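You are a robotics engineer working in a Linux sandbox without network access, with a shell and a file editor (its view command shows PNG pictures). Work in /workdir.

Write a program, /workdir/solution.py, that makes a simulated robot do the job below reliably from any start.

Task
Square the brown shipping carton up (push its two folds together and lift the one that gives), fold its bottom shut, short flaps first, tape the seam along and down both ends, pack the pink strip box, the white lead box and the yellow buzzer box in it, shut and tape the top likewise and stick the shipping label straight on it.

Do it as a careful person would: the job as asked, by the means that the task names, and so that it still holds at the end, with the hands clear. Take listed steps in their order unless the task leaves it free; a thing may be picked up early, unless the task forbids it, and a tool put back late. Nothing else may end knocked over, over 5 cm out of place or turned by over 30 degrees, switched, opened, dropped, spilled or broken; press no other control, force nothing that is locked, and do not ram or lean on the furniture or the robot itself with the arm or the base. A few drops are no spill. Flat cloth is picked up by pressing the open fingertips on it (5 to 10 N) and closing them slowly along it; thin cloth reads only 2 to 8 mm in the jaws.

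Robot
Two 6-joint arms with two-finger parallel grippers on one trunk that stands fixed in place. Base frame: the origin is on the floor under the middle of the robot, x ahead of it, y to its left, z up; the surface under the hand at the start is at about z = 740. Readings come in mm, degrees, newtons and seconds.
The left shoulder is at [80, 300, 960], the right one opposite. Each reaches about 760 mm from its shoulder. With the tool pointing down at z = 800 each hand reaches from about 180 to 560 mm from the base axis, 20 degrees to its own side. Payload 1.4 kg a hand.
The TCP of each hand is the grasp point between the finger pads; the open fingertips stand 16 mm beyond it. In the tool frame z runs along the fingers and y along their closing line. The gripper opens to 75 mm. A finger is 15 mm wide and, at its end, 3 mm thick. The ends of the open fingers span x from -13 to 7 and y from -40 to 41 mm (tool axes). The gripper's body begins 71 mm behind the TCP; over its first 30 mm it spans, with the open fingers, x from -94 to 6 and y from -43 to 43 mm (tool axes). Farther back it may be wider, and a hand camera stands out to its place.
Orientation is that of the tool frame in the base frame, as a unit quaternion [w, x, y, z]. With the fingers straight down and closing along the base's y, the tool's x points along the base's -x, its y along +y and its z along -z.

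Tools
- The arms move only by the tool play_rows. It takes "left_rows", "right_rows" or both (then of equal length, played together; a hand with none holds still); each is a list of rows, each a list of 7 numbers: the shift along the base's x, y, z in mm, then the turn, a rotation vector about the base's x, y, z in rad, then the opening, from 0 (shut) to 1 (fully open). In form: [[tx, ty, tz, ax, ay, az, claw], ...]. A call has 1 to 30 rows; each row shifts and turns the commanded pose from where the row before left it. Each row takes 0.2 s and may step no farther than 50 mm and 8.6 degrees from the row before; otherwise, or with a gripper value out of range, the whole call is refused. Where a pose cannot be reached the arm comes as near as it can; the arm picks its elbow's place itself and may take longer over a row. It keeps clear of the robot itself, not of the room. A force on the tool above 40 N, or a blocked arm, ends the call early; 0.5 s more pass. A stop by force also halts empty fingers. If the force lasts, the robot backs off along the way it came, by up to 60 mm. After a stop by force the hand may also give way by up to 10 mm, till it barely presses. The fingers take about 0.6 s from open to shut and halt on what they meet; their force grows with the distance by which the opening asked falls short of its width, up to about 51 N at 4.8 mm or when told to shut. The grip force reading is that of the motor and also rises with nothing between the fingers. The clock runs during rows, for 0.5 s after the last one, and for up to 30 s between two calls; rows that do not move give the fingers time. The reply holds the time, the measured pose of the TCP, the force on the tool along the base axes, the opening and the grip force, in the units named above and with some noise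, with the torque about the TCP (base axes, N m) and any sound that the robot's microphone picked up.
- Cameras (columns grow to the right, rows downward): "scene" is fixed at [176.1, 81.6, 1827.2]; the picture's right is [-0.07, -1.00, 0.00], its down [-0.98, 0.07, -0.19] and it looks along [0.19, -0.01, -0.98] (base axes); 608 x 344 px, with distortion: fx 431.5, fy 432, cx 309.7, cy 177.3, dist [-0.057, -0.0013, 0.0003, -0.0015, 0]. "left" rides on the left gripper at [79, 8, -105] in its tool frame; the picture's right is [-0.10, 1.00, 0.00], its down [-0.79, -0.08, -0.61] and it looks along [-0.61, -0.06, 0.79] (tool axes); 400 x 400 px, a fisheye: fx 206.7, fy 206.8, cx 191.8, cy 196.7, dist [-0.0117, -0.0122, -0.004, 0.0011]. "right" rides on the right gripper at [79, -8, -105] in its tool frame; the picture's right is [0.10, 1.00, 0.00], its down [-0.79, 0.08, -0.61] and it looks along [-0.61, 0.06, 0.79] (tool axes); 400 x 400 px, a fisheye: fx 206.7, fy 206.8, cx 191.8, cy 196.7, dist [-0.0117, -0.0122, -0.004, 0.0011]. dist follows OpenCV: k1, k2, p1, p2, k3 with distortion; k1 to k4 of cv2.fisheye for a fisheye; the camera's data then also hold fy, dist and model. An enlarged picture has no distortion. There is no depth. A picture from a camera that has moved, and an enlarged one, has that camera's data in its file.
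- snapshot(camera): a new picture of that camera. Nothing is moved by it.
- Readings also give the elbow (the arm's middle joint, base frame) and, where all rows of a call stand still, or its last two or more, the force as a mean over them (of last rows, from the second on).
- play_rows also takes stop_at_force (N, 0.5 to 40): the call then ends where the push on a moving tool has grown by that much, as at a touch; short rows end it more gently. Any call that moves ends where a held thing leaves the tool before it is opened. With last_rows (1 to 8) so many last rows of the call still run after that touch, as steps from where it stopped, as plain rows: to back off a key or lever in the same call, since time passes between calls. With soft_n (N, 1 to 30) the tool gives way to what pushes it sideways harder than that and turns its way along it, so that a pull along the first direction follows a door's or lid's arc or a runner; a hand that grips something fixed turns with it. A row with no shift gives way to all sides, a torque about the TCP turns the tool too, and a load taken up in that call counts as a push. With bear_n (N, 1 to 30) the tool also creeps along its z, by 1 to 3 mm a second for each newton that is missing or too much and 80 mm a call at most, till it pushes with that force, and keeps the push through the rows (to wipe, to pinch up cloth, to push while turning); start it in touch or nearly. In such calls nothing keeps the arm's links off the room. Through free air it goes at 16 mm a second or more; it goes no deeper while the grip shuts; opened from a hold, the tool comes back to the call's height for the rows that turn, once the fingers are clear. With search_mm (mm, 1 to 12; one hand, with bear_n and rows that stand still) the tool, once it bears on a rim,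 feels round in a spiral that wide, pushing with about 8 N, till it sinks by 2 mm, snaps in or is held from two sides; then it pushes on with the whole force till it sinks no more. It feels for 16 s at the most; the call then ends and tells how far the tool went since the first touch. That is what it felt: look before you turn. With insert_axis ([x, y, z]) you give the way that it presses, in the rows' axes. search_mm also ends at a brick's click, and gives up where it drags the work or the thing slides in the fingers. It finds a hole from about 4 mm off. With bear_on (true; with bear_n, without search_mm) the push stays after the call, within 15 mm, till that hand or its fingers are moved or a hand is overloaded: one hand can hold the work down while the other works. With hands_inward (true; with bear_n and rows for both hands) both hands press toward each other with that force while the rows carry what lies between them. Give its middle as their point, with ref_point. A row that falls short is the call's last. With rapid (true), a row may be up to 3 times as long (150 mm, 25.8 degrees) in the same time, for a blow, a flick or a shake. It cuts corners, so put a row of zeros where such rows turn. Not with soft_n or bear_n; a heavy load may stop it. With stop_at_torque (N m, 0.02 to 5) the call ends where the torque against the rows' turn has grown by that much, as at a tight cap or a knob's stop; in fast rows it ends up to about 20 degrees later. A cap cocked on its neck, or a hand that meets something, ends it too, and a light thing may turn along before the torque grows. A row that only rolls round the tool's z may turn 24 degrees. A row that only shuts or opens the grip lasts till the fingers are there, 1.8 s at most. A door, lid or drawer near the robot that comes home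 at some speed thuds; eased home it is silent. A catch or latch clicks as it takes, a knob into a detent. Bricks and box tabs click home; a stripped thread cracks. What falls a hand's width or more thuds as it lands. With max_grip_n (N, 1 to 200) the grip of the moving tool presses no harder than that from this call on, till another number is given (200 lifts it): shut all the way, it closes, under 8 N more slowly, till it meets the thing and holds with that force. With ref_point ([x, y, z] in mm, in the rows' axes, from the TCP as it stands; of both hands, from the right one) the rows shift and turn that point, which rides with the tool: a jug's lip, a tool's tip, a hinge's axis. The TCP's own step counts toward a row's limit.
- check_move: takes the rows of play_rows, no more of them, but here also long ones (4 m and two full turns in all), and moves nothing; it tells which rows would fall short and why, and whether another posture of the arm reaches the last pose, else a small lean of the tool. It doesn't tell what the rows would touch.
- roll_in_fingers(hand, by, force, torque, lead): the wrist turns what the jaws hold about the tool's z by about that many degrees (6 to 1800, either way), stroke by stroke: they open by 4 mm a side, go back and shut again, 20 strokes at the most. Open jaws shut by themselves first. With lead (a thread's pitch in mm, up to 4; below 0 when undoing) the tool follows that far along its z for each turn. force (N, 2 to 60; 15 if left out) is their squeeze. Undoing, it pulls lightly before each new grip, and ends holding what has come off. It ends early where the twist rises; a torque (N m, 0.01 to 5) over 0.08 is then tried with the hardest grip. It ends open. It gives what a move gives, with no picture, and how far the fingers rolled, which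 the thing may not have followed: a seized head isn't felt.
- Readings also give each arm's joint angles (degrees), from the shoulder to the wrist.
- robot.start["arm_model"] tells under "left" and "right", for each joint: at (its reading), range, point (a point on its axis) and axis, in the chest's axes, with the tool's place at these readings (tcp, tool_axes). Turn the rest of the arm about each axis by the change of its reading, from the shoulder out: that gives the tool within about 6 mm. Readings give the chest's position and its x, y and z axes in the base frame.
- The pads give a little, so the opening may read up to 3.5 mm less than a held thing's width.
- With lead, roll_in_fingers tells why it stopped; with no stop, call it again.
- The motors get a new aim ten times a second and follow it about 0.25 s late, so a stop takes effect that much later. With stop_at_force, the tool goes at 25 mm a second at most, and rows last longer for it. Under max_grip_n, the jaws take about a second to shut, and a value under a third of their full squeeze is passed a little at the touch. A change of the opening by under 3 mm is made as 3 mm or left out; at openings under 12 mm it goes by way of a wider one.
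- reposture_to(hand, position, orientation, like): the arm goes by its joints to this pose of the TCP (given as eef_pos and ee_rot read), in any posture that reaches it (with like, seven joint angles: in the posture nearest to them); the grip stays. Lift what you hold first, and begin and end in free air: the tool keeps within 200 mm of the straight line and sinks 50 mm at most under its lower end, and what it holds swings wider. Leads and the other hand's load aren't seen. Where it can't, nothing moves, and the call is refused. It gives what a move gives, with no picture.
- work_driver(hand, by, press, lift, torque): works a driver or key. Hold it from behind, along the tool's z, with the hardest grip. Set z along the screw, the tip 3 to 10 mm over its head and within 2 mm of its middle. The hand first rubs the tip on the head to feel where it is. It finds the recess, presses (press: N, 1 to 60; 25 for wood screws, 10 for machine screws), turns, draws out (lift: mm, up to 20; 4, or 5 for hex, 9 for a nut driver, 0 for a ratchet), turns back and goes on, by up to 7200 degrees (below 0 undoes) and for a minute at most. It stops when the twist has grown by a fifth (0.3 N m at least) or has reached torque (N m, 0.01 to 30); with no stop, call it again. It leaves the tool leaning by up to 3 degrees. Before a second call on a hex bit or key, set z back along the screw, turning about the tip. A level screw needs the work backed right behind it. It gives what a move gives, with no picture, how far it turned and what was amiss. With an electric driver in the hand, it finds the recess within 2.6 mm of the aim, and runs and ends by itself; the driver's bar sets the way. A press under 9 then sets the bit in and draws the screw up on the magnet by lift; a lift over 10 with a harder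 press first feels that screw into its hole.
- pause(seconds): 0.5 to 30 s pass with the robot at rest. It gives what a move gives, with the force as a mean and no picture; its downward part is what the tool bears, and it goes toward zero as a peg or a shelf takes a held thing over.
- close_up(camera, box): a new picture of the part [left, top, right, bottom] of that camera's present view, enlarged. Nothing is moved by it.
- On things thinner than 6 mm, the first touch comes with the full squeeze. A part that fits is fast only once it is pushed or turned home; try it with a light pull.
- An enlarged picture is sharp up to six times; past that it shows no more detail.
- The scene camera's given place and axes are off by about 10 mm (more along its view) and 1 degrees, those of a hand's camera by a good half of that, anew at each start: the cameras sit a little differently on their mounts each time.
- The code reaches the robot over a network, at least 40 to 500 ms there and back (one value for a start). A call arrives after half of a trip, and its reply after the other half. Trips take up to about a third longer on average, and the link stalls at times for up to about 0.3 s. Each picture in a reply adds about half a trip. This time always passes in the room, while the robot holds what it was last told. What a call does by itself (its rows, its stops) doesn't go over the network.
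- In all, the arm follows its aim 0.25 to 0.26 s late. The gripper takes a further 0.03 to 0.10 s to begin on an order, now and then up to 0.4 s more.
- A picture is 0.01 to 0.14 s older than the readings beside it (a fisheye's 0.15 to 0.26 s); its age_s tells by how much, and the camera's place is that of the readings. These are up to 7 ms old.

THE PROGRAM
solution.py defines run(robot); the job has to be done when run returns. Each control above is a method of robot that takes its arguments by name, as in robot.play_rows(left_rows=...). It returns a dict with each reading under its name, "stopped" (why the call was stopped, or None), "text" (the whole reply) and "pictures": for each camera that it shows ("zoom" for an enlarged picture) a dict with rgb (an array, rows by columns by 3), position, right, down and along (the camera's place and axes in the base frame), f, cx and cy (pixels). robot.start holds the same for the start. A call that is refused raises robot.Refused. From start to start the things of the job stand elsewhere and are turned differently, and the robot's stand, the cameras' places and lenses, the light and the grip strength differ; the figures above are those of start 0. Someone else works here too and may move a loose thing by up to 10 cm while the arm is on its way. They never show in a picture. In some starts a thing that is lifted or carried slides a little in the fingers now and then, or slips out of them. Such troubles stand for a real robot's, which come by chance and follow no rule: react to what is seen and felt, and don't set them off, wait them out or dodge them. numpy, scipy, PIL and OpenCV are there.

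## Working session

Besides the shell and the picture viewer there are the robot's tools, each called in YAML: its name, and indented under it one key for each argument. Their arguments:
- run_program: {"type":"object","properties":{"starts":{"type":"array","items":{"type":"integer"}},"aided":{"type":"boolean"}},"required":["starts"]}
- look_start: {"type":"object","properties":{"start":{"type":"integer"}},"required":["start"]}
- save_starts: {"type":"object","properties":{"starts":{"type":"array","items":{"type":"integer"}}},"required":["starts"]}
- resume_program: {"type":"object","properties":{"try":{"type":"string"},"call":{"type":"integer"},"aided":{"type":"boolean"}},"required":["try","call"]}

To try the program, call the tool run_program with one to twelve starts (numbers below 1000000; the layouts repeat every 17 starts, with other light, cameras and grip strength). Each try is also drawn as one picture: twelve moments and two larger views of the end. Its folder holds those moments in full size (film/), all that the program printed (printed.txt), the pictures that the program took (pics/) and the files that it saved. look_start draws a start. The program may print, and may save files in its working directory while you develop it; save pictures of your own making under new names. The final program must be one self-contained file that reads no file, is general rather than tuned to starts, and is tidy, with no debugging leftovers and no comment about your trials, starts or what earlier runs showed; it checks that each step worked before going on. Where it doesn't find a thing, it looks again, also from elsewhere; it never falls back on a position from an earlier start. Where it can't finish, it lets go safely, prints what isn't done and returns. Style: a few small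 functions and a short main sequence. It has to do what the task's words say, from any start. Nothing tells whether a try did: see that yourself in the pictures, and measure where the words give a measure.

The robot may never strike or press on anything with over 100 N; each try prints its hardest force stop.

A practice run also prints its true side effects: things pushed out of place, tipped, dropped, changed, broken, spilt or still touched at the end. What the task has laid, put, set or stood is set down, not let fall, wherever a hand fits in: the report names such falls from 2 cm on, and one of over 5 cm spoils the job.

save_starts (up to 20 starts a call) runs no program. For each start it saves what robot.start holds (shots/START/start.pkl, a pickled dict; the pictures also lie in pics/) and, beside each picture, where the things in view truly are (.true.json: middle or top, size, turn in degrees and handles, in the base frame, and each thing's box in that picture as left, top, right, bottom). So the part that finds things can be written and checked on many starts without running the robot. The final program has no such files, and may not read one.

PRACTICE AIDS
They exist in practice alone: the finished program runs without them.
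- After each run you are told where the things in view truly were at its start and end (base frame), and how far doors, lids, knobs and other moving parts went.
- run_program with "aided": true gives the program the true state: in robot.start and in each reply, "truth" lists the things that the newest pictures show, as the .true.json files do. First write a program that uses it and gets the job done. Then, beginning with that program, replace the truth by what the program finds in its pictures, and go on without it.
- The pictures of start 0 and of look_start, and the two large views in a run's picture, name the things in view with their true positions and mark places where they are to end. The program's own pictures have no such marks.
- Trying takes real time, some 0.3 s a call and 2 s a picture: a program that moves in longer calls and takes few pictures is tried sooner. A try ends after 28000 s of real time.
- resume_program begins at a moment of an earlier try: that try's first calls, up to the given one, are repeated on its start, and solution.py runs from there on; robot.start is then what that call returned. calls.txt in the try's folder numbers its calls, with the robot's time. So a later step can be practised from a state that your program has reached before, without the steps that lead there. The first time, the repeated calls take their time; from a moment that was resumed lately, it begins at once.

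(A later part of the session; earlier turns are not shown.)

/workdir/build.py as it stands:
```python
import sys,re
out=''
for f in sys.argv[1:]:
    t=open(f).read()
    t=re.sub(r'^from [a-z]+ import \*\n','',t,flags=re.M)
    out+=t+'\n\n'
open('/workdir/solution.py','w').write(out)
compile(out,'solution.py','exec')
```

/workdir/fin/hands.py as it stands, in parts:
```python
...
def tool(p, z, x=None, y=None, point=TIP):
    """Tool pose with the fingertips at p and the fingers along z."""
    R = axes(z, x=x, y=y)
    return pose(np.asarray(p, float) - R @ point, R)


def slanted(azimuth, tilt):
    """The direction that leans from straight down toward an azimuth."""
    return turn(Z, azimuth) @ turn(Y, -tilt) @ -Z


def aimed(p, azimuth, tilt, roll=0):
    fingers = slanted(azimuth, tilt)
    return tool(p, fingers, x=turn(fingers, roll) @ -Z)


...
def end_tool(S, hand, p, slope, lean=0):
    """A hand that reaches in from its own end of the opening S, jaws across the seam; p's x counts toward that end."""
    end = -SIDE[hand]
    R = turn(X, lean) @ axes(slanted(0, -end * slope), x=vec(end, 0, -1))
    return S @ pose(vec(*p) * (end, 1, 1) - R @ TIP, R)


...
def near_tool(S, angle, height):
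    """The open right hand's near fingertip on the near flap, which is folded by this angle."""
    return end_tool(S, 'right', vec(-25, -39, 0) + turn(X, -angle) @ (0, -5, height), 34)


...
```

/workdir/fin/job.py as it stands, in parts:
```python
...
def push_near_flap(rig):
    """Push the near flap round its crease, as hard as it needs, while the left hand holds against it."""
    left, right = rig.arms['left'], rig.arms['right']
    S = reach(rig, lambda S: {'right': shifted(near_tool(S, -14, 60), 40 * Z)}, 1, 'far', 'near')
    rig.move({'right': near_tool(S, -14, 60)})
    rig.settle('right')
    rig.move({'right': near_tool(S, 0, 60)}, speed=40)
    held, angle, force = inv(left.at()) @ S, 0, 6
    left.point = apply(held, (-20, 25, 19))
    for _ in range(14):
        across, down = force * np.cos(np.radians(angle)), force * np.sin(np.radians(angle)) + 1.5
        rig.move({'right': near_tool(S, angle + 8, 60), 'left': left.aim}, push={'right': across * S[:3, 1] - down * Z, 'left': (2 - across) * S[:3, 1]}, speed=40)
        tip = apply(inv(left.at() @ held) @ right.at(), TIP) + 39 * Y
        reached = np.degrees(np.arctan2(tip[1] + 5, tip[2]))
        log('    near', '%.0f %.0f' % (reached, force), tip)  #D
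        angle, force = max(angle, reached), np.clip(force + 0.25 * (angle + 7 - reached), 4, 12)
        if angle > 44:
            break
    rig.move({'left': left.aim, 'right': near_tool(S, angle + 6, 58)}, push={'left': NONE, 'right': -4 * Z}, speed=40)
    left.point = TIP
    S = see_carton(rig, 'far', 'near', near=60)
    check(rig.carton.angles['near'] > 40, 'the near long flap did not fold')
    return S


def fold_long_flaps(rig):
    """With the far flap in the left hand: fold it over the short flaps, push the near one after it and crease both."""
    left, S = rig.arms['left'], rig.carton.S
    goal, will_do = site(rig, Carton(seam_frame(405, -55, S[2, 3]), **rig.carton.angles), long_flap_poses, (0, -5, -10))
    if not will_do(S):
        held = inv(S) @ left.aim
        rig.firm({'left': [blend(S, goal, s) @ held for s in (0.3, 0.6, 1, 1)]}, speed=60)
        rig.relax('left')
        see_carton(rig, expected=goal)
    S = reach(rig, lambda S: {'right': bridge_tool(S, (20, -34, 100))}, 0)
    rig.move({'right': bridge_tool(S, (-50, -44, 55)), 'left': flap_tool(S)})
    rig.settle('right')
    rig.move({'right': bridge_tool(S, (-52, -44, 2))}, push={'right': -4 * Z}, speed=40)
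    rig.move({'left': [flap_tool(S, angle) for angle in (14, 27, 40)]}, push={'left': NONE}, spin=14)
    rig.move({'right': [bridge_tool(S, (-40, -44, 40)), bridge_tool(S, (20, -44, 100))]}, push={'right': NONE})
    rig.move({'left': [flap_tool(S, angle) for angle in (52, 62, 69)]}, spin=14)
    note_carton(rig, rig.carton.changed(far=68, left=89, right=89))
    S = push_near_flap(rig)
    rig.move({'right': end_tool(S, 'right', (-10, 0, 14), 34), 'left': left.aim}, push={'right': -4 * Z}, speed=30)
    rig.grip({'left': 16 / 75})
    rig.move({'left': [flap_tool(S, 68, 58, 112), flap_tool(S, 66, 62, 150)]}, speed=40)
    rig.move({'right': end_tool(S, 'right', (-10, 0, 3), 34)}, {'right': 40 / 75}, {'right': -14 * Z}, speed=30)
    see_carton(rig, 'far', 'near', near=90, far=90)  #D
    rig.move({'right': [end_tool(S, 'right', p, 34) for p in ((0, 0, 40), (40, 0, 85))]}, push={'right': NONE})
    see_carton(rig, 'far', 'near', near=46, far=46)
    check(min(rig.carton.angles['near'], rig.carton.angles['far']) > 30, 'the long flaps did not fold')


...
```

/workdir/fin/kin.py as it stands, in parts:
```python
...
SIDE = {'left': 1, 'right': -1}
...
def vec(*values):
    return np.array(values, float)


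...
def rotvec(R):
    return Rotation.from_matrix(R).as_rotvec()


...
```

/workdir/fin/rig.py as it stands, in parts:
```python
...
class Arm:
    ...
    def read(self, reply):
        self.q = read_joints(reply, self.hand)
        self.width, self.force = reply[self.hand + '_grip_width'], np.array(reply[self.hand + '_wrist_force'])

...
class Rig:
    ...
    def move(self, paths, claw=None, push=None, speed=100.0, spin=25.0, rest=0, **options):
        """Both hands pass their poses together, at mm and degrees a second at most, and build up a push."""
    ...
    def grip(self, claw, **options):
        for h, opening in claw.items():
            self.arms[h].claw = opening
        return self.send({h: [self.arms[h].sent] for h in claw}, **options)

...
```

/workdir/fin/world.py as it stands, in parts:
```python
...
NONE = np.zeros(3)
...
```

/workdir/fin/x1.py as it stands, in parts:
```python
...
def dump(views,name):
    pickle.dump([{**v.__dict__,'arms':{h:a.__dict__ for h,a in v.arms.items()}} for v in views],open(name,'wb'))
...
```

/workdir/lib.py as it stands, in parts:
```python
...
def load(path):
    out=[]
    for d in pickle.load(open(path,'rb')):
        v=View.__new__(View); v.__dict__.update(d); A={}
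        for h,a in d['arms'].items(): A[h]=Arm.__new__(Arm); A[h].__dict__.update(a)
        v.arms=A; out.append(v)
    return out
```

```bash
cd /workdir; cat fin/cam.py fin/see.py fin/things.py fin/mask.py; cat L.py lk.py ck.py lg.sh
```

```text
from kin import *


class View:
    """A picture with its lens and its pose T (camera to base frame)."""

    def __init__(self, picture):
        self.rgb = np.ascontiguousarray(picture['rgb'])
        u, _, vt = np.linalg.svd(np.column_stack([picture[k] for k in ('right', 'down', 'along')]))
        self.T = pose(picture['position'], u @ vt)
        self.f = vec(picture['f'], picture.get('fy', picture['f']))
        self.c = vec(picture['cx'], picture['cy'])
        self.model, self.dist = picture.get('model'), np.asarray(picture.get('dist', []), float)

    def project(self, points, T=None):
        """Pixels of points in the base frame; nan where the lens cannot see them."""
        p = apply(inv(self.T if T is None else T), points)
        side = np.maximum(np.hypot(p[..., 0], p[..., 1]), 1e-9)
        angle, k = np.arctan2(side, p[..., 2]), self.dist
        if self.model == 'fisheye':
            a = angle ** 2
            r = angle * (1 + a * (k[0] + a * (k[1] + a * (k[2] + a * k[3]))))
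            xy = p[..., :2] * np.where(angle < 1.25, r / side, np.nan)[..., None]
        else:
            xy = p[..., :2] / np.where(angle < 1.05, p[..., 2], np.nan)[..., None]
            if len(k):
                x, y = xy[..., 0], xy[..., 1]
                a = x * x + y * y
                g = 1 + a * (k[0] + a * (k[1] + a * k[4]))
                xy = np.stack([x * g + 2 * k[2] * x * y + k[3] * (a + 2 * x * x),
                               y * g + 2 * k[3] * x * y + k[2] * (a + 2 * y * y)], -1)
        return xy * self.f + self.c

    def rays(self, pixels):
        """Unit directions in the base frame through these pixels."""
        px = np.asarray(pixels, float).reshape(-1, 1, 2)
        K = np.array([[self.f[0], 0, self.c[0]], [0, self.f[1], self.c[1]], [0, 0, 1]])
        undo = cv2.fisheye.undistortPoints if self.model == 'fisheye' else cv2.undistortPoints
        xy = undo(px, K, self.dist if len(self.dist) else np.zeros(5)).reshape(-1, 2)
        d = np.column_stack([xy, np.ones(len(xy))]) @ self.T[:3, :3].T
        return d / np.linalg.norm(d, axis=1, keepdims=True)

    def on_level(self, pixels, z):
        """Where the rays through these pixels meet the height z."""
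        d = self.rays(pixels)
        return self.T[:3, 3] + d * ((z - self.T[2, 3]) / d[:, 2])[:, None]
from mask import *

HUES = {'green': (-52, -33), 'card': (19, -35), 'grey': (-2, -8), 'pink': (36, -2), 'yellow': (14, -105), 'red': (90, -17), 'tape': (42, -75)}
CUBE_RIM = np.array([p for p in itertools.product((-1, -0.33, 0.33, 1), repeat=3) if (np.abs(p) == 1).sum() > 1])


def colours(view):
    """For each known colour, how likely each pixel shows it; the table's green sets the white balance."""
    if not hasattr(view, 'colours'):
        logs = 100 * np.log(cv2.GaussianBlur(view.rgb.astype(np.float32), (0, 0), 0.6) + 2)
        hue = logs[..., ::2] - logs[..., 1:2]
        green = hue[np.linalg.norm(hue - HUES['green'], axis=2) < 25]
        if len(green) > 2000:
            hue -= (np.median(green, 0) - HUES['green']).clip(-12, 12)
        like = np.array([np.exp(-((hue - np.float32(h)) ** 2).sum(2).clip(0, 9000) / 250) for h in HUES.values()])
        view.colours, view.free = dict(zip(HUES, like / like.sum(0))), open_part(view).astype(np.float32)
        view.colours['white'] = view.colours['grey'] * ((logs[..., 1] - (np.median(logs[..., 1][view.free > 0]) + 15)) / 20).clip(0, 1)
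    return view.colours


def evidence(view, weights):
    """A picture that speaks for (above 0) or against a thing, from weights of colours."""
    return sum(w * colours(view)[name] for name, w in weights.items()) * view.free


def scale_at(view, points):
    """Pixels to a millimetre at these places."""
    return view.f[0] / np.linalg.norm(points - view.T[:3, 3], axis=-1)


def trust(view, points):
    return 0.25 if view.camera == 'scene' else np.minimum(1.0, scale_at(view, points) / 0.8) ** 3


def overhead(views, weights, grid):
    """The mean evidence of the views on a level grid; 0 where none of them sees it."""
    total, share = 0, 0.01
    for view in views:
        weight = trust(view, grid) * units(view.T[:3, 3] - grid)[..., 2].clip(0) ** 2
        total = total + weight * resample(view, evidence(view, weights), grid)
        share = share + weight * resample(view, view.free, grid)
    return (total / share).astype(np.float32)


def best_place(grid, layers, yaws):
    """The pose on a grid where patterns (functions of the thing's x and y) fit their pictures best, and the score."""
    step, best = np.linalg.norm(grid[0, 1] - grid[0, 0]), (-np.inf, None)
    for yaw in yaws:
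        score = 0
        for picture, pattern, reach in layers:
            spots = lattice(np.eye(4), [step * np.ceil(reach / step)] * 2, step) @ turn(Z, yaw)
            score = score + cv2.filter2D(picture, -1, pattern(spots[..., 0], spots[..., 1]).astype(np.float32), borderType=cv2.BORDER_CONSTANT)
        peak = np.unravel_index(score.argmax(), score.shape)
        best = max(best, (score[peak], pose(grid[peak], turn(Z, yaw))), key=lambda b: b[0])
    return best[1], best[0]


def oblong(size, rim=0.0, at=(0, 0)):
    """Pattern that takes the mean within an oblong, less the mean of a rim round it."""
    def pattern(x, y):
        out = np.maximum(np.abs(x - at[0]) - size[0] / 2, np.abs(y - at[1]) - size[1] / 2)
        inside, around = out < 0, (out >= 0) & (out < rim)
        return inside / inside.sum() - around / max(1, around.sum())
    return pattern


def block(size, at=(0, 0, 0)):
    """Points along the edges of a block."""
    return CUBE_RIM * size / 2 + at


def tiles(size, counts):
    """A block cut into smaller ones, whose edges stay nearly straight in a fisheye."""
    return np.array([(CUBE / 2 + np.r_[k] + 0.5) * size / counts - size / 2 for k in np.ndindex(*counts)])


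def silhouette(view, parts):
    """The window of the picture that holds these convex parts, and their mask in it."""
    px = view.project(parts)
    seen = np.isfinite(px).all(-1)
    if seen.sum() < 3:
        return np.s_[:0, :0], np.zeros((0, 0), np.uint8)
    size = view.rgb.shape[1::-1]
    low, high = px[seen].min(0).clip(0, size).astype(int), (px[seen].max(0) + 2).clip(0, size).astype(int)
    mask = np.zeros((high - low)[::-1], np.uint8)
    for part, ok in zip(px, seen) if mask.size else ():
        if ok.sum() > 2:
            cv2.fillConvexPoly(mask, cv2.convexHull(((part[ok] - low).clip(-2000, 2000) * 16).astype(np.int32)), 1, shift=4)
    return np.s_[low[1]:high[1], low[0]:high[0]], mask


def outline_score(views, weights, near):
    """A function that tells how much evidence (in square mm) the silhouette of convex parts covers."""
    proofs = [(view, evidence(view, weights) * np.float32(trust(view, near) / scale_at(view, near) ** 2)) for view in views]

    def score(parts):
        shapes = [silhouette(view, parts) for view, _ in proofs]
        return sum(float((proof[window] * mask).sum()) for (_, proof), (window, mask) in zip(proofs, shapes))
    return score


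def climb(score, steps, rounds=2):
    """The changes, from zero, at which a score is greatest."""
    x = np.zeros(len(steps))
    for k in range(rounds):
        simplex = np.vstack([x, x + np.eye(len(x)) * (-0.4) ** k])
        x = minimize(lambda x: -score(x * steps), x, method='Nelder-Mead', options={'initial_simplex': simplex, 'xatol': 0.03, 'fatol': np.inf, 'maxfev': 60 * len(x)}).x
    return x * steps


def slid(T, x):
    """A pose shifted by x[0], x[1] and turned by x[2] on the table."""
    return pose(T[:3, 3] + (x[0], x[1], 0), turn(Z, x[2]) @ T[:3, :3])


def best_views(views, point, count=6):
    def worth(view):
        colours(view)
        return trust(view, point) * resample(view, view.free, lattice(pose(point), (50, 50), 25)).mean() ** 2 * unit(view.T[:3, 3] - point)[2]
    return [view for view in sorted(views, key=worth, reverse=True)[:count] if worth(view) > 0]


def fit_outline(views, T, parts, weights):
    """Slide a thing of convex parts on the table till its silhouette fits the pictures."""
    score = outline_score(best_views(views, T[:3, 3]), weights, T[:3, 3])
    return slid(T, climb(lambda x: score(apply(slid(T, x), parts)), vec(10, 10, 6)))
from see import *

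BOXES = {'pink': vec(115, 52, 36), 'white': vec(105, 55, 38), 'yellow': vec(80, 54, 34)}
LABEL, LABEL_HEIGHT = vec(114, 76, 0), 75
FLAT = vec(374, 255, 10)
SOLID = {'grey': 1, 'pink': 1, 'yellow': 1, 'tape': 1, 'green': -1, 'card': -0.6}
CARD = {'card': 1, 'tape': 0.6, 'green': -1, 'grey': -0.5, 'pink': -0.2, 'yellow': -0.5, 'red': -0.5}
ROLL = {'red': 1, 'tape': 1, 'pink': 0.5, 'green': -1, 'grey': -0.6, 'card': -0.3}
RED = {'red': 1, 'pink': 0.3, 'tape': -1, 'green': -1, 'grey': -0.6, 'card': -1, 'yellow': -1}
PAPER = {'white': 2, 'grey': -1, 'green': -1, 'card': -1}
GUN_PARTS = np.array([[(36 + 35 * np.cos(a), 10.5 + 35 * np.sin(a), 24) for a in np.arange(32) * np.pi / 16], block(vec(126, 17.5, 26), (-86, -17, 0))])


def area(height, near, edge, reach=170, step=4.0):
    """A level grid round a pose, or over the whole table, which begins at x = edge."""
    if near is None:
        return lattice(pose((edge + 340, -70, TABLE + height)), (380, 720), step)
    return lattice(pose((*near[:2, 3], TABLE + height)), (reach, reach), step)


def find_table(views):
    """The x of the table's near edge and the y of its left edge."""
    grid = lattice(pose((450, 0, TABLE)), (450, 950), 5)
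    green = cv2.morphologyEx((overhead(views, {'green': 1}, grid) > 0.5).astype(np.uint8), cv2.MORPH_OPEN, np.ones((7, 7)))
    spots = grid[green > 0]
    return np.percentile(spots[np.abs(spots[:, 1]) < 300, 0], 0.5), np.percentile(spots[spots[:, 0] < 550, 1], 99.5)


def find_leaflet(marks):
    """The block behind the leaflet's printed face."""
    spots = marks[(marks[:, 2] > TABLE + 90) & (marks[:, 2] < TABLE + 290) & (marks[:, 0] > 480)]
    for most in (60, 25, 10, 5):
        plane = np.linalg.lstsq(np.c_[spots[:, 1:] - (0, TABLE), np.ones(len(spots))], spots[:, 0], rcond=None)[0]
        spots = spots[np.abs(np.c_[spots[:, 1:] - (0, TABLE), np.ones(len(spots))] @ plane - spots[:, 0]) < most]
    y = np.percentile(spots[:, 1], (1, 99)).mean()
    foot = pose((plane[2] + plane[0] * y, y, TABLE), turn(Z, -np.degrees(np.arctan(plane[0]))) @ turn(Y, np.degrees(np.arctan(plane[1]))))
    return foot @ pose((100, 0, 130)), vec(100, 235, 180)


def find_box(views, near, edge, name):
    size, grid = BOXES[name], area(BOXES[name][2], near, edge)
    hues = {hue: 5 if hue == name else -4 for hue in ('pink', 'yellow', 'tape', 'red')}
    if name == 'white':
        hues.update(white=1, card=-2)
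    layers = [(overhead(views, SOLID, grid), oblong(size, 16), 85), (overhead(views, hues, grid), oblong(size + 12), 75)]
    T, score = best_place(grid, layers, range(0, 180, 12))
    log('   ', name, 'score %.2f' % score)  #D
    if score > 1.3:
        return fit_outline(views, shifted(T, -size[2] / 2 * Z), [block(size)], SOLID)


def find_flat(views, near, edge):
    """The flat carton's middle, with x from its short panel to its printed one."""
    grid = area(FLAT[2], near, edge - 60, 330)
    T, score = best_place(grid, [(overhead(views, CARD, grid), oblong(FLAT, 20), 250)], range(0, 180, 6))
    log('    flat score %.2f' % score)  #D
    if score > 0.8:
        T = fit_outline(views, shifted(T, -FLAT[2] / 2 * Z), tiles(FLAT, (7, 5, 1)), CARD)
        if near is not None:
            return slid(T, (0, 0, 180 * (T[:3, 0] @ near[:3, 0] < 0)))
        ink = 0
        for view in best_views(views, T[:3, 3], 10):
            strip = lattice(shifted(T, 7 * Z), (150, 28), 1.5)
            dark = cv2.morphologyEx(resample(view, view.rgb[..., 1], strip), cv2.MORPH_BLACKHAT, np.ones((9, 9)))
            seen = cv2.erode(resample(view, view.free * (colours(view)['card'] > 0.3), strip), np.ones((5, 5)))
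            ink += seen[:, -60:].mean() * seen[:, :60].mean() * ((dark * seen)[:, -60:].mean() - (dark * seen)[:, :60].mean())
        log('    ink %.1f' % ink)  #D
        return slid(T, (0, 0, 180 * (ink < 0)))


def find_gun(views, near, edge):
    grid = area(45, near, edge - 60, 260)
    layers = [(overhead(views, ROLL, grid), oblong((96, 96), 18, (36, 8)), 130), (overhead(views, {'red': 1}, grid), oblong((120, 28), 0, (-90, -17)), 160)]
    T, score = best_place(grid, layers, range(0, 360, 8))
    log('    gun score %.2f' % score)  #D
    if score > 1.0:
        return fit_outline(views, shifted(T, -16 * Z), GUN_PARTS, RED)


def find_label(views, near, edge):
    """The label's middle, with x from its free end into the feeder."""
    grid = area(LABEL_HEIGHT, near, edge)
    feeder = overhead(views, {'grey': 2, 'white': -2}, grid)
    T, score = best_place(grid, [(overhead(views, PAPER, grid), oblong(LABEL, 14), 85), (feeder, oblong((118, 118), 0, (25, 0)), 110)], range(0, 360, 8))
    log('    label score %.2f' % score)  #D
    if score > 1.5:
        return fit_outline(views, T, [block(LABEL)], PAPER)


FINDERS = {'flat': find_flat, 'gun': find_gun, 'label': find_label, **{name: partial(find_box, name=name) for name in BOXES}}
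from rig import *

FINGER_HULL = np.array([(7, 0, 16), (-13, 0, 16), (7, 4, 16), (-13, 4, 16), (7, 34, -58), (7, 0, -62), (-80, 0, -62), (-80, 34, -58)])
CUBE = np.array([(x, y, z) for x in (-1, 1) for y in (-1, 1) for z in (-1, 1)], float)


def arm_hulls(arm):
    """Corner points of convex pieces that cover an arm."""
    T = arm.at()
    points = chain(arm.hand, joints_for(arm.hand, T)[0])[1]
    hand = [(FINGER_HULL + (0, arm.width / 2, 0)) * (1, s, 1) for s in (1, -1)]
    hand += [CUBE * (51, 66, 25) + (-43, 0, -85), CUBE * (36, 36, 48) + (-44, 0, -155)]
    stalk = [CUBE * (50, 9, 9) + (30, 0, -120), CUBE * 16 + (79, 8 * SIDE[arm.hand], -105)]
    links = [np.vstack([a + 30 * CUBE, b + 30 * CUBE]) for a, b in zip(points[1:4], points[2:5])]
    return [apply(T, p) for p in hand], [apply(T, p) for p in stalk] + links


def paint(view, mask, corners, value=1):
    """Fill the picture of a convex body."""
    px = view.project(np.vstack([a + (corners - a) * s for a in corners for s in (0, 0.25, 0.5)]))
    px = px[np.isfinite(px).all(1)].clip(-3000, 3000)
    if len(px) > 2:
        cv2.fillConvexPoly(mask, cv2.convexHull(px.round().astype(np.int32)), value)
    return mask


def open_part(view):
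    """The part of a picture that the robot's own arms leave free."""
    mask = np.zeros(view.rgb.shape[:2], np.uint8)
    for hand, arm in view.arms.items():
        near, far = arm_hulls(arm)
        for corners in near + ([] if hand == view.camera else far):
            paint(view, mask, corners)
    if view.model == 'fisheye':
        rows, columns = np.indices(mask.shape)
        mask[(np.hypot(columns - view.c[0], rows - view.c[1]) > view.f[0]) | (rows > 330)] = 1
    return 1 - cv2.dilate(mask, np.ones((5, 5), np.uint8))


def resample(view, image, points, outside=0):
    """The values of a picture-sized array at a grid of points in space."""
    px = np.nan_to_num(view.project(points), nan=-9).clip(-9, 9999).astype(np.float32)
    return cv2.remap(image, px[..., 0], px[..., 1], cv2.INTER_LINEAR, borderValue=outside)


def lattice(F, half, step):
    """A grid of points in the x-y plane of the frame F; columns follow x and rows y."""
    xs, ys = (np.arange(-h, h + step / 2, step) for h in half)
    return F[:3, 3] + xs[None, :, None] * F[:3, 0] + ys[:, None, None] * F[:3, 1]
import sys,pickle,glob,json,os,time,re,types
def log(*a): print(*a)
for _f in os.environ.get('MODS','kin cam plan rig mask cal see things carton hands').split():
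    if os.path.exists('/workdir/fin/%s.py'%_f): exec(compile(re.sub(r'^from [a-z]+ import \*$','',open('/workdir/fin/%s.py'%_f).read(),flags=re.M),'/workdir/fin/%s.py'%_f,'exec'))
np.set_printoptions(precision=2,suppress=True,linewidth=200)
_l=open('/workdir/lib.py').read(); exec(_l[_l.index('def lastrun'):_l.index('HP=')]); exec(_l[_l.index('def load'):])
def layout(n):
    T={}
    for f in glob.glob('/workdir/shots/%d/pics/*.true.json'%(n%17)):
        for t in json.load(open(f))['things']: T[t['name']]=t
    return T
def things(V): return {t['name']:t for v in V for t in v.truth or []}
def fake_rig(V):
    r=Rig.__new__(Rig); r.arms={h:copy.copy(a) for h,a in V[0].arms.items()}; r.scene_shift=np.eye(4); r.blocks={}
    r.robot=types.SimpleNamespace(start={'pictures':{'scene':{'position':next(v for v in V if v.camera=='scene').given[:3,3]}}}); return r
def calviews(d):
    V=load(d+'/cal.pkl'); Ts,P,errs,sh=pickle.load(open(d+'/fit.pkl','rb')); rig=fake_rig(V); rig.scene_shift=sh
    for v in V:
        for h,a in v.arms.items(): a.offset,a.mount=errs[h]
        rig.correct(v)
    G=pose(R=turn(Z,(errs['left'][0][0]+errs['right'][0][0])/2))
    return V,P,G
CAL=sorted(glob.glob('/workdir/runs/09[89]_*')+['/workdir/runs/097_start%d'%n for n in (1,5,8)],key=lambda d:int(d.split('start')[1]))
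def look(run,n):
    s=pickle.load(open(glob.glob('/workdir/runs/%s*/looks/%03d_*'%(run,n))[0],'rb')); V=[]
    for d in s['views']:
        v=View.__new__(View); v.__dict__.update(d); v.arms={}
        for h,a in d['arms'].items(): v.arms[h]=Arm.__new__(Arm); v.arms[h].__dict__.update(a)
        V.append(v)
    s['views']=V; return s
# lk.py run n1 n2 ... [cams] : montage of kept looks
import sys,glob,pickle,cv2,numpy as np
d=glob.glob('/workdir/runs/%s*'%sys.argv[1])[0]; cams=[a for a in sys.argv[2:] if a.isalpha()]; cams=cams[0] if cams else 'slr'; H=int(__import__('os').environ.get('H',300))
rows=[]
for a in sys.argv[2:]:
    if a.isalpha(): continue
    s=pickle.load(open(glob.glob(d+'/looks/%03d_*'%int(a))[0],'rb'))
    ims=[cv2.resize(v['rgb'],None,fx=H/v['rgb'].shape[0],fy=H/v['rgb'].shape[0],interpolation=cv2.INTER_AREA if H<v['rgb'].shape[0] else cv2.INTER_CUBIC) for v in s['views'] if v['camera'][0] in cams]
    if ims: im=np.ascontiguousarray(np.hstack(ims)); cv2.putText(im,a,(4,18),0,0.6,(255,255,0),2); rows.append(im)
W=1300; lines=[[]]
for r in rows:
    if sum(x.shape[1] for x in lines[-1])+r.shape[1]>W and lines[-1]: lines.append([])
    lines[-1].append(r)
lines=[np.hstack(l) for l in lines]; W=max(l.shape[1] for l in lines)
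cv2.imwrite('/workdir/pics/m.png',np.vstack([np.pad(l,((0,0),(0,W-l.shape[1]),(0,0))) for l in lines])[...,::-1])
import sys
exec(open('/workdir/dry.py').read().split("def one(n)")[0])
def log(*a): print(*a)
def state(run,k):
    s=pickle.load(open(glob.glob('/workdir/runs/%s*/ck%02d.pkl'%(run,k))[0],'rb')); f=Fake(); rig=Rig(f); rig.__dict__.update(s['rig'])
    for h in SIDE: rig.arms[h].__dict__.update(s['arms'][h]); f.T[h]=rig.arms[h].sent; f.w[h]=rig.arms[h].width
    rig.carton=s['carton'] and Carton(s['carton'][0],**s['carton'][1]); return rig
def setup(n):
    rig=Rig(Fake()); l=LAY[n]; tb=l['table']
    rig.edge=(tb[:3,3]-tb[:3,1]*tb[1,3])[0]; rig.wall=(tb[:3,3]+tb[:3,0]*(400-tb[0,3]))[1]
    rig.blocks={'wall':(pose((0,rig.wall+500,1000)),(2000,500,1000)),'leaflet':(l['foot']@pose((100,0,130)),vec(100,235,180))}
    for k in FINDERS: remember(rig,k,l[k])
    return rig
def why(rig,poses,width=30):
    B={**{'fix%d'%i:b for i,b in enumerate(FIXED)},**{k:b for k,b in rig.blocks.items() if k not in('carton','flat',*BOXES)}}
    for h,P in poses.items():
        for T in P:
            q,m=joints_for(h,T); s=balls(h,q,width); c={k:clearance(s[4:] if k=='fix0' else s,[b]) for k,b in B.items()}; k=min(c,key=c.get)
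            print('  ',h,T[:3,3],q,'m%.0f'%m,k,'%.0f'%c[k])
#!/bin/bash
# lg.sh run [fromstep] [tostep]: logs without calibration lines
for d in /workdir/runs/$1*; do echo "#### $(basename $d)"; sed -n "/^== ${2:-1} /,/^== ${3:-99} /p" $d/log.txt | grep -v "score\|^cal \| ink " | sed 's/np.float64//; s/array//; s/\[ */[/g; s/  */ /g' | sed 's/ n=-*[01] f=-*[01] l=-*[01] r=-*[01]//; s/ legs \[[-01. ]*\]//' | cut -c1-${W:-170}; done
```

```bash
cd /workdir; python3 - <<'E'
import re
s=open('fin/job.py').read()
s=s.replace("""        if angle > 44:
            break
    rig.move({'left': left.aim, 'right': near_tool(S, angle + 6, 58)}, push={'left': NONE, 'right': -4 * Z}, speed=40)
""","""        if angle > 50:
            break
    rig.move({'left': left.aim, 'right': near_tool(S, 62, 52)}, push={'left': NONE, 'right': 2 * S[:3, 1] - 8 * Z}, speed=40)
""")
s=s.replace("""    rig.move({'right': end_tool(S, 'right', (-10, 0, 14), 34), 'left': left.aim}, push={'right': -4 * Z}, speed=30)
    rig.grip({'left': 16 / 75})""","""    rig.grip({'left': 16 / 75})""")
open('fin/job.py','w').write(s)
E
W=190 ./lg.sh 114_start9 2 4 | head -70; cat dry.py | head -60; cat fin/kin.py | sed -n 60,133p
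```

```text
#### 114_start9
== 2 draw_flat call 139 t187
site (-50, -40, 7) worth 10
 #6 t196 flat [347. -89.] -92 err [2.8 1.1] -0.4 ['s', 'l', 'r']
 drawn t206 l at [338.7 30.1 766. ] err [3.7 1.5 -0.7] 1.6deg F [-0.7 -2. 6.8] w 0.0
 drawn t206 r at [354.5 -167.2 768.5] err [-2.1 -2.2 1.9] 0.9deg F [0.1 0.7 5.8] w 0.0
 #7 t210 flat [353. -70.] -84 err [3.1 -0.8] -0.3 ['s', 'l', 'r']
 #8 t214 flat [352. -69.] -84 err [2.3 0.3] -0.4 ['s', 'l', 'r']
 drawn t223 l at [339.1 30.5 765.7] err [-2.2 1.5 -1. ] 0.6deg F [3.5 -1.6 6.6] w 0.0
 drawn t223 r at [349.6 -166.9 767.8] err [-0.6 -1.4 1.2] 0.8deg F [-3. -3.2 7.6] w 0.0
 #9 t227 flat [351. -72.] -79 err [3.4 -1.3] 0.1 ['s', 'l', 'r']
== 3 square_up call 181 t227
 #10 t236 slr [298.1 -77.9 746.3] yaw 10.6 tip 0 w=2 | guess off [3.1 -1.6] -0
STOP ["left hand out of reach, approached as far as the arm can: row 3 (row 3: the arm would meet the robot's body; short by 5.0 mm and 0.0 degrees)"]
STOP ["left hand out of reach, approached as far as the arm can: row 1 (row 1: the arm would meet the robot's body; short by 13.0 mm and 1.0 degrees)"]
STOP ["left hand out of reach, approached as far as the arm can: row 1 (row 1: the arm would meet the robot's body; short by 11.0 mm and 1.0 degrees)"]
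 touch t239 l at [279.9 130. 773.7] err [0. 0. 0.] 0.0deg F [1.5 1.3 2.2] w 0.0
 touch t239 r at [354.8 -280. 758.3] err [0. 0. 0.] 0.0deg F [2.1 -6.1 5.6] w 12.1
 span 1 149
 span 7 150
 span 12 148
 span 18 126
 span 25 105
 span 45 104
 span 70 135
 span 86 161
 squared t252 l at [294.9 109.2 762.7] err [13. -21.2 7.6] 6.7deg F [-0.9 -1.3 4.5] w 0.0
 squared t252 r at [309.4 -102.8 905.6] err [-16.9 18.3 -1.6] 5.2deg F [3.5 -0.6 -0.4] w 12.1
STOP ["left hand out of reach, approached as far as the arm can: row 1 (row 1: the arm would meet the robot's body; short by 5.0 mm and 1.0 degrees)"]
STOP ["left hand out of reach, approached as far as the arm can: row 1 (row 1: the arm would meet the robot's body; short by 14.0 mm and 1.0 degrees)"]
 left off t254 l at [294.3 110.8 761.6] err [0. 0. 0.] 0.0deg F [-1.9 -1.6 4.4] w 0.0
 left off t254 r at [311.6 -107.6 899.4] err [0.7 -0.6 -0.8] 0.4deg F [1.1 -0.2 1. ] w 12.1
STOP ["left hand out of reach, approached as far as the arm can: row 1 (row 1: the arm would meet the robot's body; short by 23.0 mm and 1.0 degrees)"]
 #11 t256 slr [292. -39.2 746.3] yaw 4.1 tip 0 w=2 | guess off [-6.8 29.9] 7
 #12 t260 slr [292. -39.1 746.3] yaw 4.1 tip 0 w=2 | guess off [0.7 -5.7] -0
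 #13 t267 slr [289.2 -27.4 746.3] yaw 2.9 tip 0 w=2 | guess off [2.8 -11.7] 1
 touch t275 l at [299.7 189.5 752.6] err [-1.2 0.5 -2.5] 1.7deg F [-1.7 0.9 11.9] w 0.0
 touch t275 r at [319.4 -239.6 758.8] err [1.4 -32.4 3.1] 8.3deg F [-2.7 -19.3 22.7] w 12.7
 span 1 36
 span 7 37
 span 12 39
 span 18 45
 span 25 49
 span 45 66
 span 70 104
 span 86 136
 squared t288 l at [299.6 189.4 752.8] err [-1.3 0.4 -2.3] 1.1deg F [2.1 3.1 9.9] w 0.0
 squared t288 r at [306.4 -64.6 901.2] err [-4.5 1.6 -6.1] 1.0deg F [-3.6 -4. 1.2] w 12.1
 left off t291 l at [295.1 228.7 752.7] err [-3.5 -5.2 -2.4] 2.7deg F [-1.2 -5.1 6.5] w 0.0
 left off t291 r at [308.1 -65. 900.7] err [-2.8 1.2 -3.6] 0.8deg F [-1. -0.3 9.7] w 12.4
 #14 t294 slr [289.1 66.4 818.6] yaw 1.2 tip 0 w=88 | guess off [-3.4 -25.2] 2
== 4 stand_bottom_up call 242 t294
import os,sys
os.environ['MODS']='kin cam plan rig mask cal see things carton hands world job'
os.environ['OMP_NUM_THREADS']='1'
exec(open('/workdir/L.py').read())
import traceback
np.set_printoptions(precision=0,suppress=True,linewidth=200)
LAY=pickle.load(open('layouts.pkl','rb'))
OUT=[]
def log(*a): OUT.append(' '.join(str(x) for x in a))
def status(*a,**k): pass
def noted(*a): pass
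def gunlog(*a): pass
def boxlog(*a): pass
def labellog(*a): pass
class Fake:
    def __init__(s):
        s.T={h:chain(h,vec(*PARK)*(SIDE[h],1,1,1,SIDE[h],SIDE[h]))[0] for h in SIDE}; s.w=dict.fromkeys(SIDE,75.); s.t=0; s.n=0; s.start=s.rep(); s.rig=None
    def rep(s):
        r={'stopped':None,'text':'','time':s.t}
        for h,T in s.T.items():
            q=joints_for(h,T)[0]; e=SIDE[h]; x,y,z,w=Rotation.from_matrix(T[:3,:3]).as_quat()
            r.update({h+'_eef_pos':T[:3,3],h+'_ee_rot':[w,x,y,z],h+'_grip_width':s.w[h],h+'_wrist_force':[0,0,0],h+'_joint angles':[-e*q[0],q[1],0,q[2],q[3],90+e*q[4],-e*q[5]]})
        return r
    def play_rows(s,left_rows=None,right_rows=None,**o):
        s.n+=1
        for h,rows in (('left',left_rows),('right',right_rows)):
            for r in rows or []:
                s.T[h]=pose(s.T[h][:3,3]+r[:3],cv2.Rodrigues(np.array(r[3:6]))[0]@s.T[h][:3,:3]); s.w[h]=75*r[6]
            if rows and s.w[h]==0:
                f=sys._getframe(); st=[]
                while f: st.append(f); f=f.f_back
                names=[f.f_code.co_name for f in st]
                if 'pick_gun' in names or (h=='right' and ('tape_seam' in names or 'shift_gun' in names)): s.w[h]=20
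                elif h=='left' and ('pack' in names or 'clear_site' in names): s.w[h]=53
                else: s.w[h]=3
        s.t+=0.7+0.2*len(left_rows or right_rows); return s.rep()
    def pause(s,seconds): s.t+=seconds; return s.rep()
Rig.settle=lambda *a,**k:None
def arrived(*a): return True
def span(rig): rig.robot.sp=getattr(rig.robot,'sp',400)-20; return rig.robot.sp
Arm.effort=lambda s,q,p: np.zeros(6)
Arm.strain=lambda s: np.zeros(6)
def locate(rig,name): return remember(rig,name,rig.things[name])
def glance(*a): return []
def fit_carton(rig,views,guess,loose): return guess
def one(n):
    OUT.clear(); rig=Rig(Fake()); l=LAY[n]; tb=l['table']
    rig.edge=(tb[:3,3]-tb[:3,1]*tb[1,3])[0]; rig.wall=(tb[:3,3]+tb[:3,0]*(400-tb[0,3]))[1]
    rig.blocks={'wall':(pose((0,rig.wall+500,1000)),(2000,500,1000)),'leaflet':(l['foot']@pose((100,0,130)),vec(100,235,180))}
    for k in FINDERS: remember(rig,k,l[k])
    log('#### layout',n,'edge %.0f wall %.0f'%(rig.edge,rig.wall),'foot',l['foot'][:2,3])
    for k,step in enumerate(STEPS):
        if k==0: continue
        t=time.process_time(); m=len(OUT)
        try: step(rig)
        except Failed as e: log('FAILED',e); k=-1
        except Exception: log(traceback.format_exc()[-700:]); k=-1
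        if len(OUT)>m: OUT.insert(m,'= %s cpu %.0f t %.0f'%(step.__name__,time.process_time()-t,rig.robot.t))
        if k<0: break
    log('end t %.0f calls %d'%(rig.robot.t,rig.robot.n))


def shifted(T, by):
    return pose(T[:3, 3] + by, T[:3, :3])


def about(point, axis, degrees):
    """Motion that turns about a line through a point."""
    R = turn(axis, degrees)
    return pose(point - R @ point, R)


def axes(z, x=None, y=None):
    """Tool orientation from the finger direction z and roughly one more axis."""
    z = unit(z)
    y = unit(np.cross(z, x)) if y is None else unit(y - z * np.dot(y, z))
    return np.column_stack([np.cross(y, z), y, z])


def blend(A, B, s):
    R = cv2.Rodrigues(s * rotvec(B[:3, :3] @ A[:3, :3].T))[0] @ A[:3, :3]
    return pose(A[:3, 3] + s * (B[:3, 3] - A[:3, 3]), R)


def gap(A, B):
    """Distance in mm and angle in degrees between two poses."""
    return np.linalg.norm(A[:3, 3] - B[:3, 3]), np.degrees(np.linalg.norm(rotvec(B[:3, :3] @ A[:3, :3].T)))


def arm_base(hand):
    return vec(60, 300 * SIDE[hand], 960)


def chain(hand, q):
    """Tool pose, joint points and joint axes for the joint angles q (degrees)."""
    slew = turn(Z, q[0])
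    out, across = slew @ X, slew @ Y
    lean = np.radians([q[1], q[1] + q[2], q[1] + q[2] + q[3]]) - [0, FOREARM_BEND, 0]
    points = [arm_base(hand), arm_base(hand) + 20 * out]
    for length, a in zip((UPPER_ARM, FOREARM, WRIST_LINK), lean):
        points.append(points[-1] + length * (np.sin(a) * out + np.cos(a) * Z))
    pitched = slew @ turn(Y, q[1] + q[2] + q[3] - 180)
    R = pitched @ turn(X, q[4]) @ DOWN @ turn(Z, q[5])
    T = pose(points[-1] - R @ WRIST_IN_TOOL, R)
    return T, np.array(points + points[-1:]), np.array([Z, across, across, across, pitched @ X, R[:, 2]])


def joints_for(hand, T):
    """Joint angles (degrees) of a tool pose, and how many degrees they keep from their ends."""
    R = T[:3, :3]
    wrist = apply(T, WRIST_IN_TOOL) - arm_base(hand)
    slew = np.arctan2(wrist[1], wrist[0])
    out, across = vec(np.cos(slew), np.sin(slew), 0), vec(-np.sin(slew), np.cos(slew), 0)
    swing = np.arcsin(np.clip(R[:, 2] @ across, -1, 1))
    pitch = np.arctan2(R[:, 2] @ out, R[2, 2]) % (2 * np.pi)
    r, z = wrist @ out - 20 - WRIST_LINK * np.sin(pitch), wrist[2] - WRIST_LINK * np.cos(pitch)
    c = (r * r + z * z - UPPER_ARM ** 2 - FOREARM ** 2) / (2 * UPPER_ARM * FOREARM)
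    bend = np.arccos(np.clip(c, -1, 1))
    shoulder = np.arctan2(r, z) - np.arctan2(FOREARM * np.sin(bend), UPPER_ARM + FOREARM * np.cos(bend))
    elbow = bend + FOREARM_BEND
    hinge = -np.cos(pitch) * out + np.sin(pitch) * Z
    roll = np.arctan2(hinge @ R[:, 1], -hinge @ R[:, 0])
    q = np.degrees([slew, shoulder, elbow, pitch - shoulder - elbow, swing, roll])
    return q, min((q - JOINT_LOW).min(), (JOINT_HIGH - q).min()) - 100 * max(0.0, c - 1)


def read_pose(reply, hand):
    w, x, y, z = reply[hand + '_ee_rot']
    return pose(reply[hand + '_eef_pos'], Rotation.from_quat([x, y, z, w]).as_matrix())


def read_joints(reply, hand):
    a, s = reply[hand + '_joint angles'], SIDE[hand]
    return vec(-s * a[0], a[1], a[3], a[4], s * (a[5] - 90), -s * a[6])
```

```bash
cd /workdir; cat > /tmp/probe.py <<'E'
def log(*a): pass
def run(robot):
    import pickle
    rig=Rig(robot); out=[]
    for hand in SIDE:
        s=SIDE[hand]; arm=rig.arms[hand]
        for y in (-40,40,130,210,290,400):
          for z in (750,800,860,920):
            for name,T in (('fold',tool((400,s*y,z),slanted(-90*s,35),x=-X)),('down',tool((400,s*y,z),-Z,x=-X)),('end',aimed(vec(400,s*y,z),-90*s,45)),('nat',aimed(vec(400,s*y,z),-60*s,30))):
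                if (hand=='right') and (y not in(130,290)): continue
                S0=arm.sent; d=np.r_[T[:3,3]-S0[:3,3],rotvec(T[:3,:3]@S0[:3,:3].T),0.]
                rows=[d.tolist()]+[[-9,0,0,0,0,0,0]]*29
                try: r=robot.check_move(**{hand+'_rows':rows}); out.append((hand,name,T,r['text']))
                except robot.Refused as e: out.append((hand,name,T,'REFUSED '+str(e)))
    pickle.dump(out,open('probe.pkl','wb'))
E
python3 build.py fin/{kin,cam,plan,rig,hands}.py /tmp/probe.py
```

```text
(no output)
```

run_program:
  starts: [0]

```text
start 0: the program ran to its end; ended at 12 s after 128 calls; force stops 0; side effects: none; picture: runs/115_start0/film.png
truly, at the start (base frame, mm): pink strip box middle [420.0, 270.0, 758.0], turned 171.0 degrees; brown shipping carton inside top [348.0, 84.0, 818.0], turned -87.0 degrees; white lead box middle [317.0, 406.0, 759.0], turned -175.0 degrees; yellow buzzer box middle [477.0, 471.0, 757.0], turned 65.0 degrees; shipping label middle [613.0, -229.0, 815.0], turned -101.0 degrees; brown shipping carton back bottom flap middle [311.0, -68.0, 751.0], turned to 0.0 degrees (shut 90.0, open 0.0); brown shipping carton front bottom flap middle [303.0, 81.0, 742.0], turned to 0.0 degrees (shut 90.0, open 0.0); brown shipping carton left bottom flap middle [306.0, 117.0, 748.0], turned to 0.0 degrees (shut 90.0, open 0.0); brown shipping carton back wall middle [400.0, -64.0, 751.0], turned to 178.0 degrees (shut 90.0, open 0.0); brown shipping carton left wall middle [390.0, 121.0, 748.0], turned to 2.0 degrees (shut 90.0, open 0.0); brown shipping carton back top flap middle [489.0, -59.0, 751.0], turned to 0.0 degrees (shut 90.0, open 0.0); brown shipping carton front top flap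 middle [481.0, 91.0, 742.0], turned to 0.0 degrees (shut 90.0, open 0.0); brown shipping carton left top flap middle [475.0, 126.0, 748.0], turned to 0.0 degrees (shut 90.0, open 0.0)
truly, at the end (base frame, mm): pink strip box middle [420.0, 270.0, 758.0], turned 171.0 degrees; brown shipping carton inside top [348.0, 84.0, 818.0], turned -87.0 degrees; white lead box middle [317.0, 406.0, 759.0], turned -175.0 degrees; yellow buzzer box middle [477.0, 471.0, 757.0], turned 65.0 degrees; shipping label middle [613.0, -229.0, 815.0], turned -101.0 degrees; brown shipping carton back bottom flap middle [311.0, -68.0, 751.0], turned to 0.0 degrees (shut 90.0, open 0.0); brown shipping carton front bottom flap middle [303.0, 81.0, 742.0], turned to 0.0 degrees (shut 90.0, open 0.0); brown shipping carton left bottom flap middle [306.0, 117.0, 748.0], turned to 0.0 degrees (shut 90.0, open 0.0); brown shipping carton back wall middle [400.0, -64.0, 751.0], turned to 178.0 degrees (shut 90.0, open 0.0); brown shipping carton left wall middle [390.0, 121.0, 748.0], turned to 2.0 degrees (shut 90.0, open 0.0); brown shipping carton back top flap middle [489.0, -59.0, 751.0], turned to 0.0 degrees (shut 90.0, open 0.0); brown shipping carton front top flap middle [481.0, 91.0, 742.0], turned to 0.0 degrees (shut 90.0, open 0.0); brown shipping carton left top flap middle [475.0, 126.0, 748.0], turned to 0.0 degrees (shut 90.0, open 0.0)
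truly, parts that move: brown shipping carton back bottom flap turns from 90 (shut) to 0 (open) degrees: 0 at the start, 0 to 0 on the way, 0 at the end; brown shipping carton front bottom flap turns from 90 (shut) to 0 (open) degrees: 0 at the start, 0 to 0 on the way, 0 at the end; brown shipping carton left bottom flap turns from 90 (shut) to 0 (open) degrees: 0 at the start, 0 to 0 on the way, 0 at the end; brown shipping carton back wall turns from 90 (shut) to 0 (open) degrees: 178 at the start, 178 to 178 on the way, 178 at the end; brown shipping carton left wall turns from 90 (shut) to 0 (open) degrees: 2 at the start, 2 to 2 on the way, 2 at the end; brown shipping carton back top flap turns from 90 (shut) to 0 (open) degrees: 0 at the start, 0 to 0 on the way, 0 at the end; brown shipping carton front top flap turns from 90 (shut) to 0 (open) degrees: 0 at the start, 0 to 0 on the way, 0 at the end; brown shipping carton left top flap turns from 90 (shut) to 0 (open) degrees: 0 at the start, 0 to 0 on the way, 0 at the end
```

```bash
cd /workdir; cat > /tmp/a.py <<'E'
exec(open('/workdir/L.py').read())
P=pickle.load(open('runs/115_start0/probe.pkl','rb'))
print(P[0][3][:900]); print(P[40][3][:900])
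E
python3 /tmp/a.py
```

```text
left hand would fall short: row 2, 3, 4, 5, 6, 7, 8, 9, 10, 11, 12, 13, 14, 15, 16, 17, 18, 19, 20, 21, 22, 23, 24, 25, 26, 27, 28, 29, 30 (row 2: the arm would meet the other arm; short by 3.0 mm and 0.0 degrees; no clear posture reaches the last pose from here)
left hand would fall short: row 27, 28, 29, 30 (row 27: the arm would meet the robot's body; short by 7.0 mm and 0.0 degrees; no clear posture reaches the last pose from here)
```

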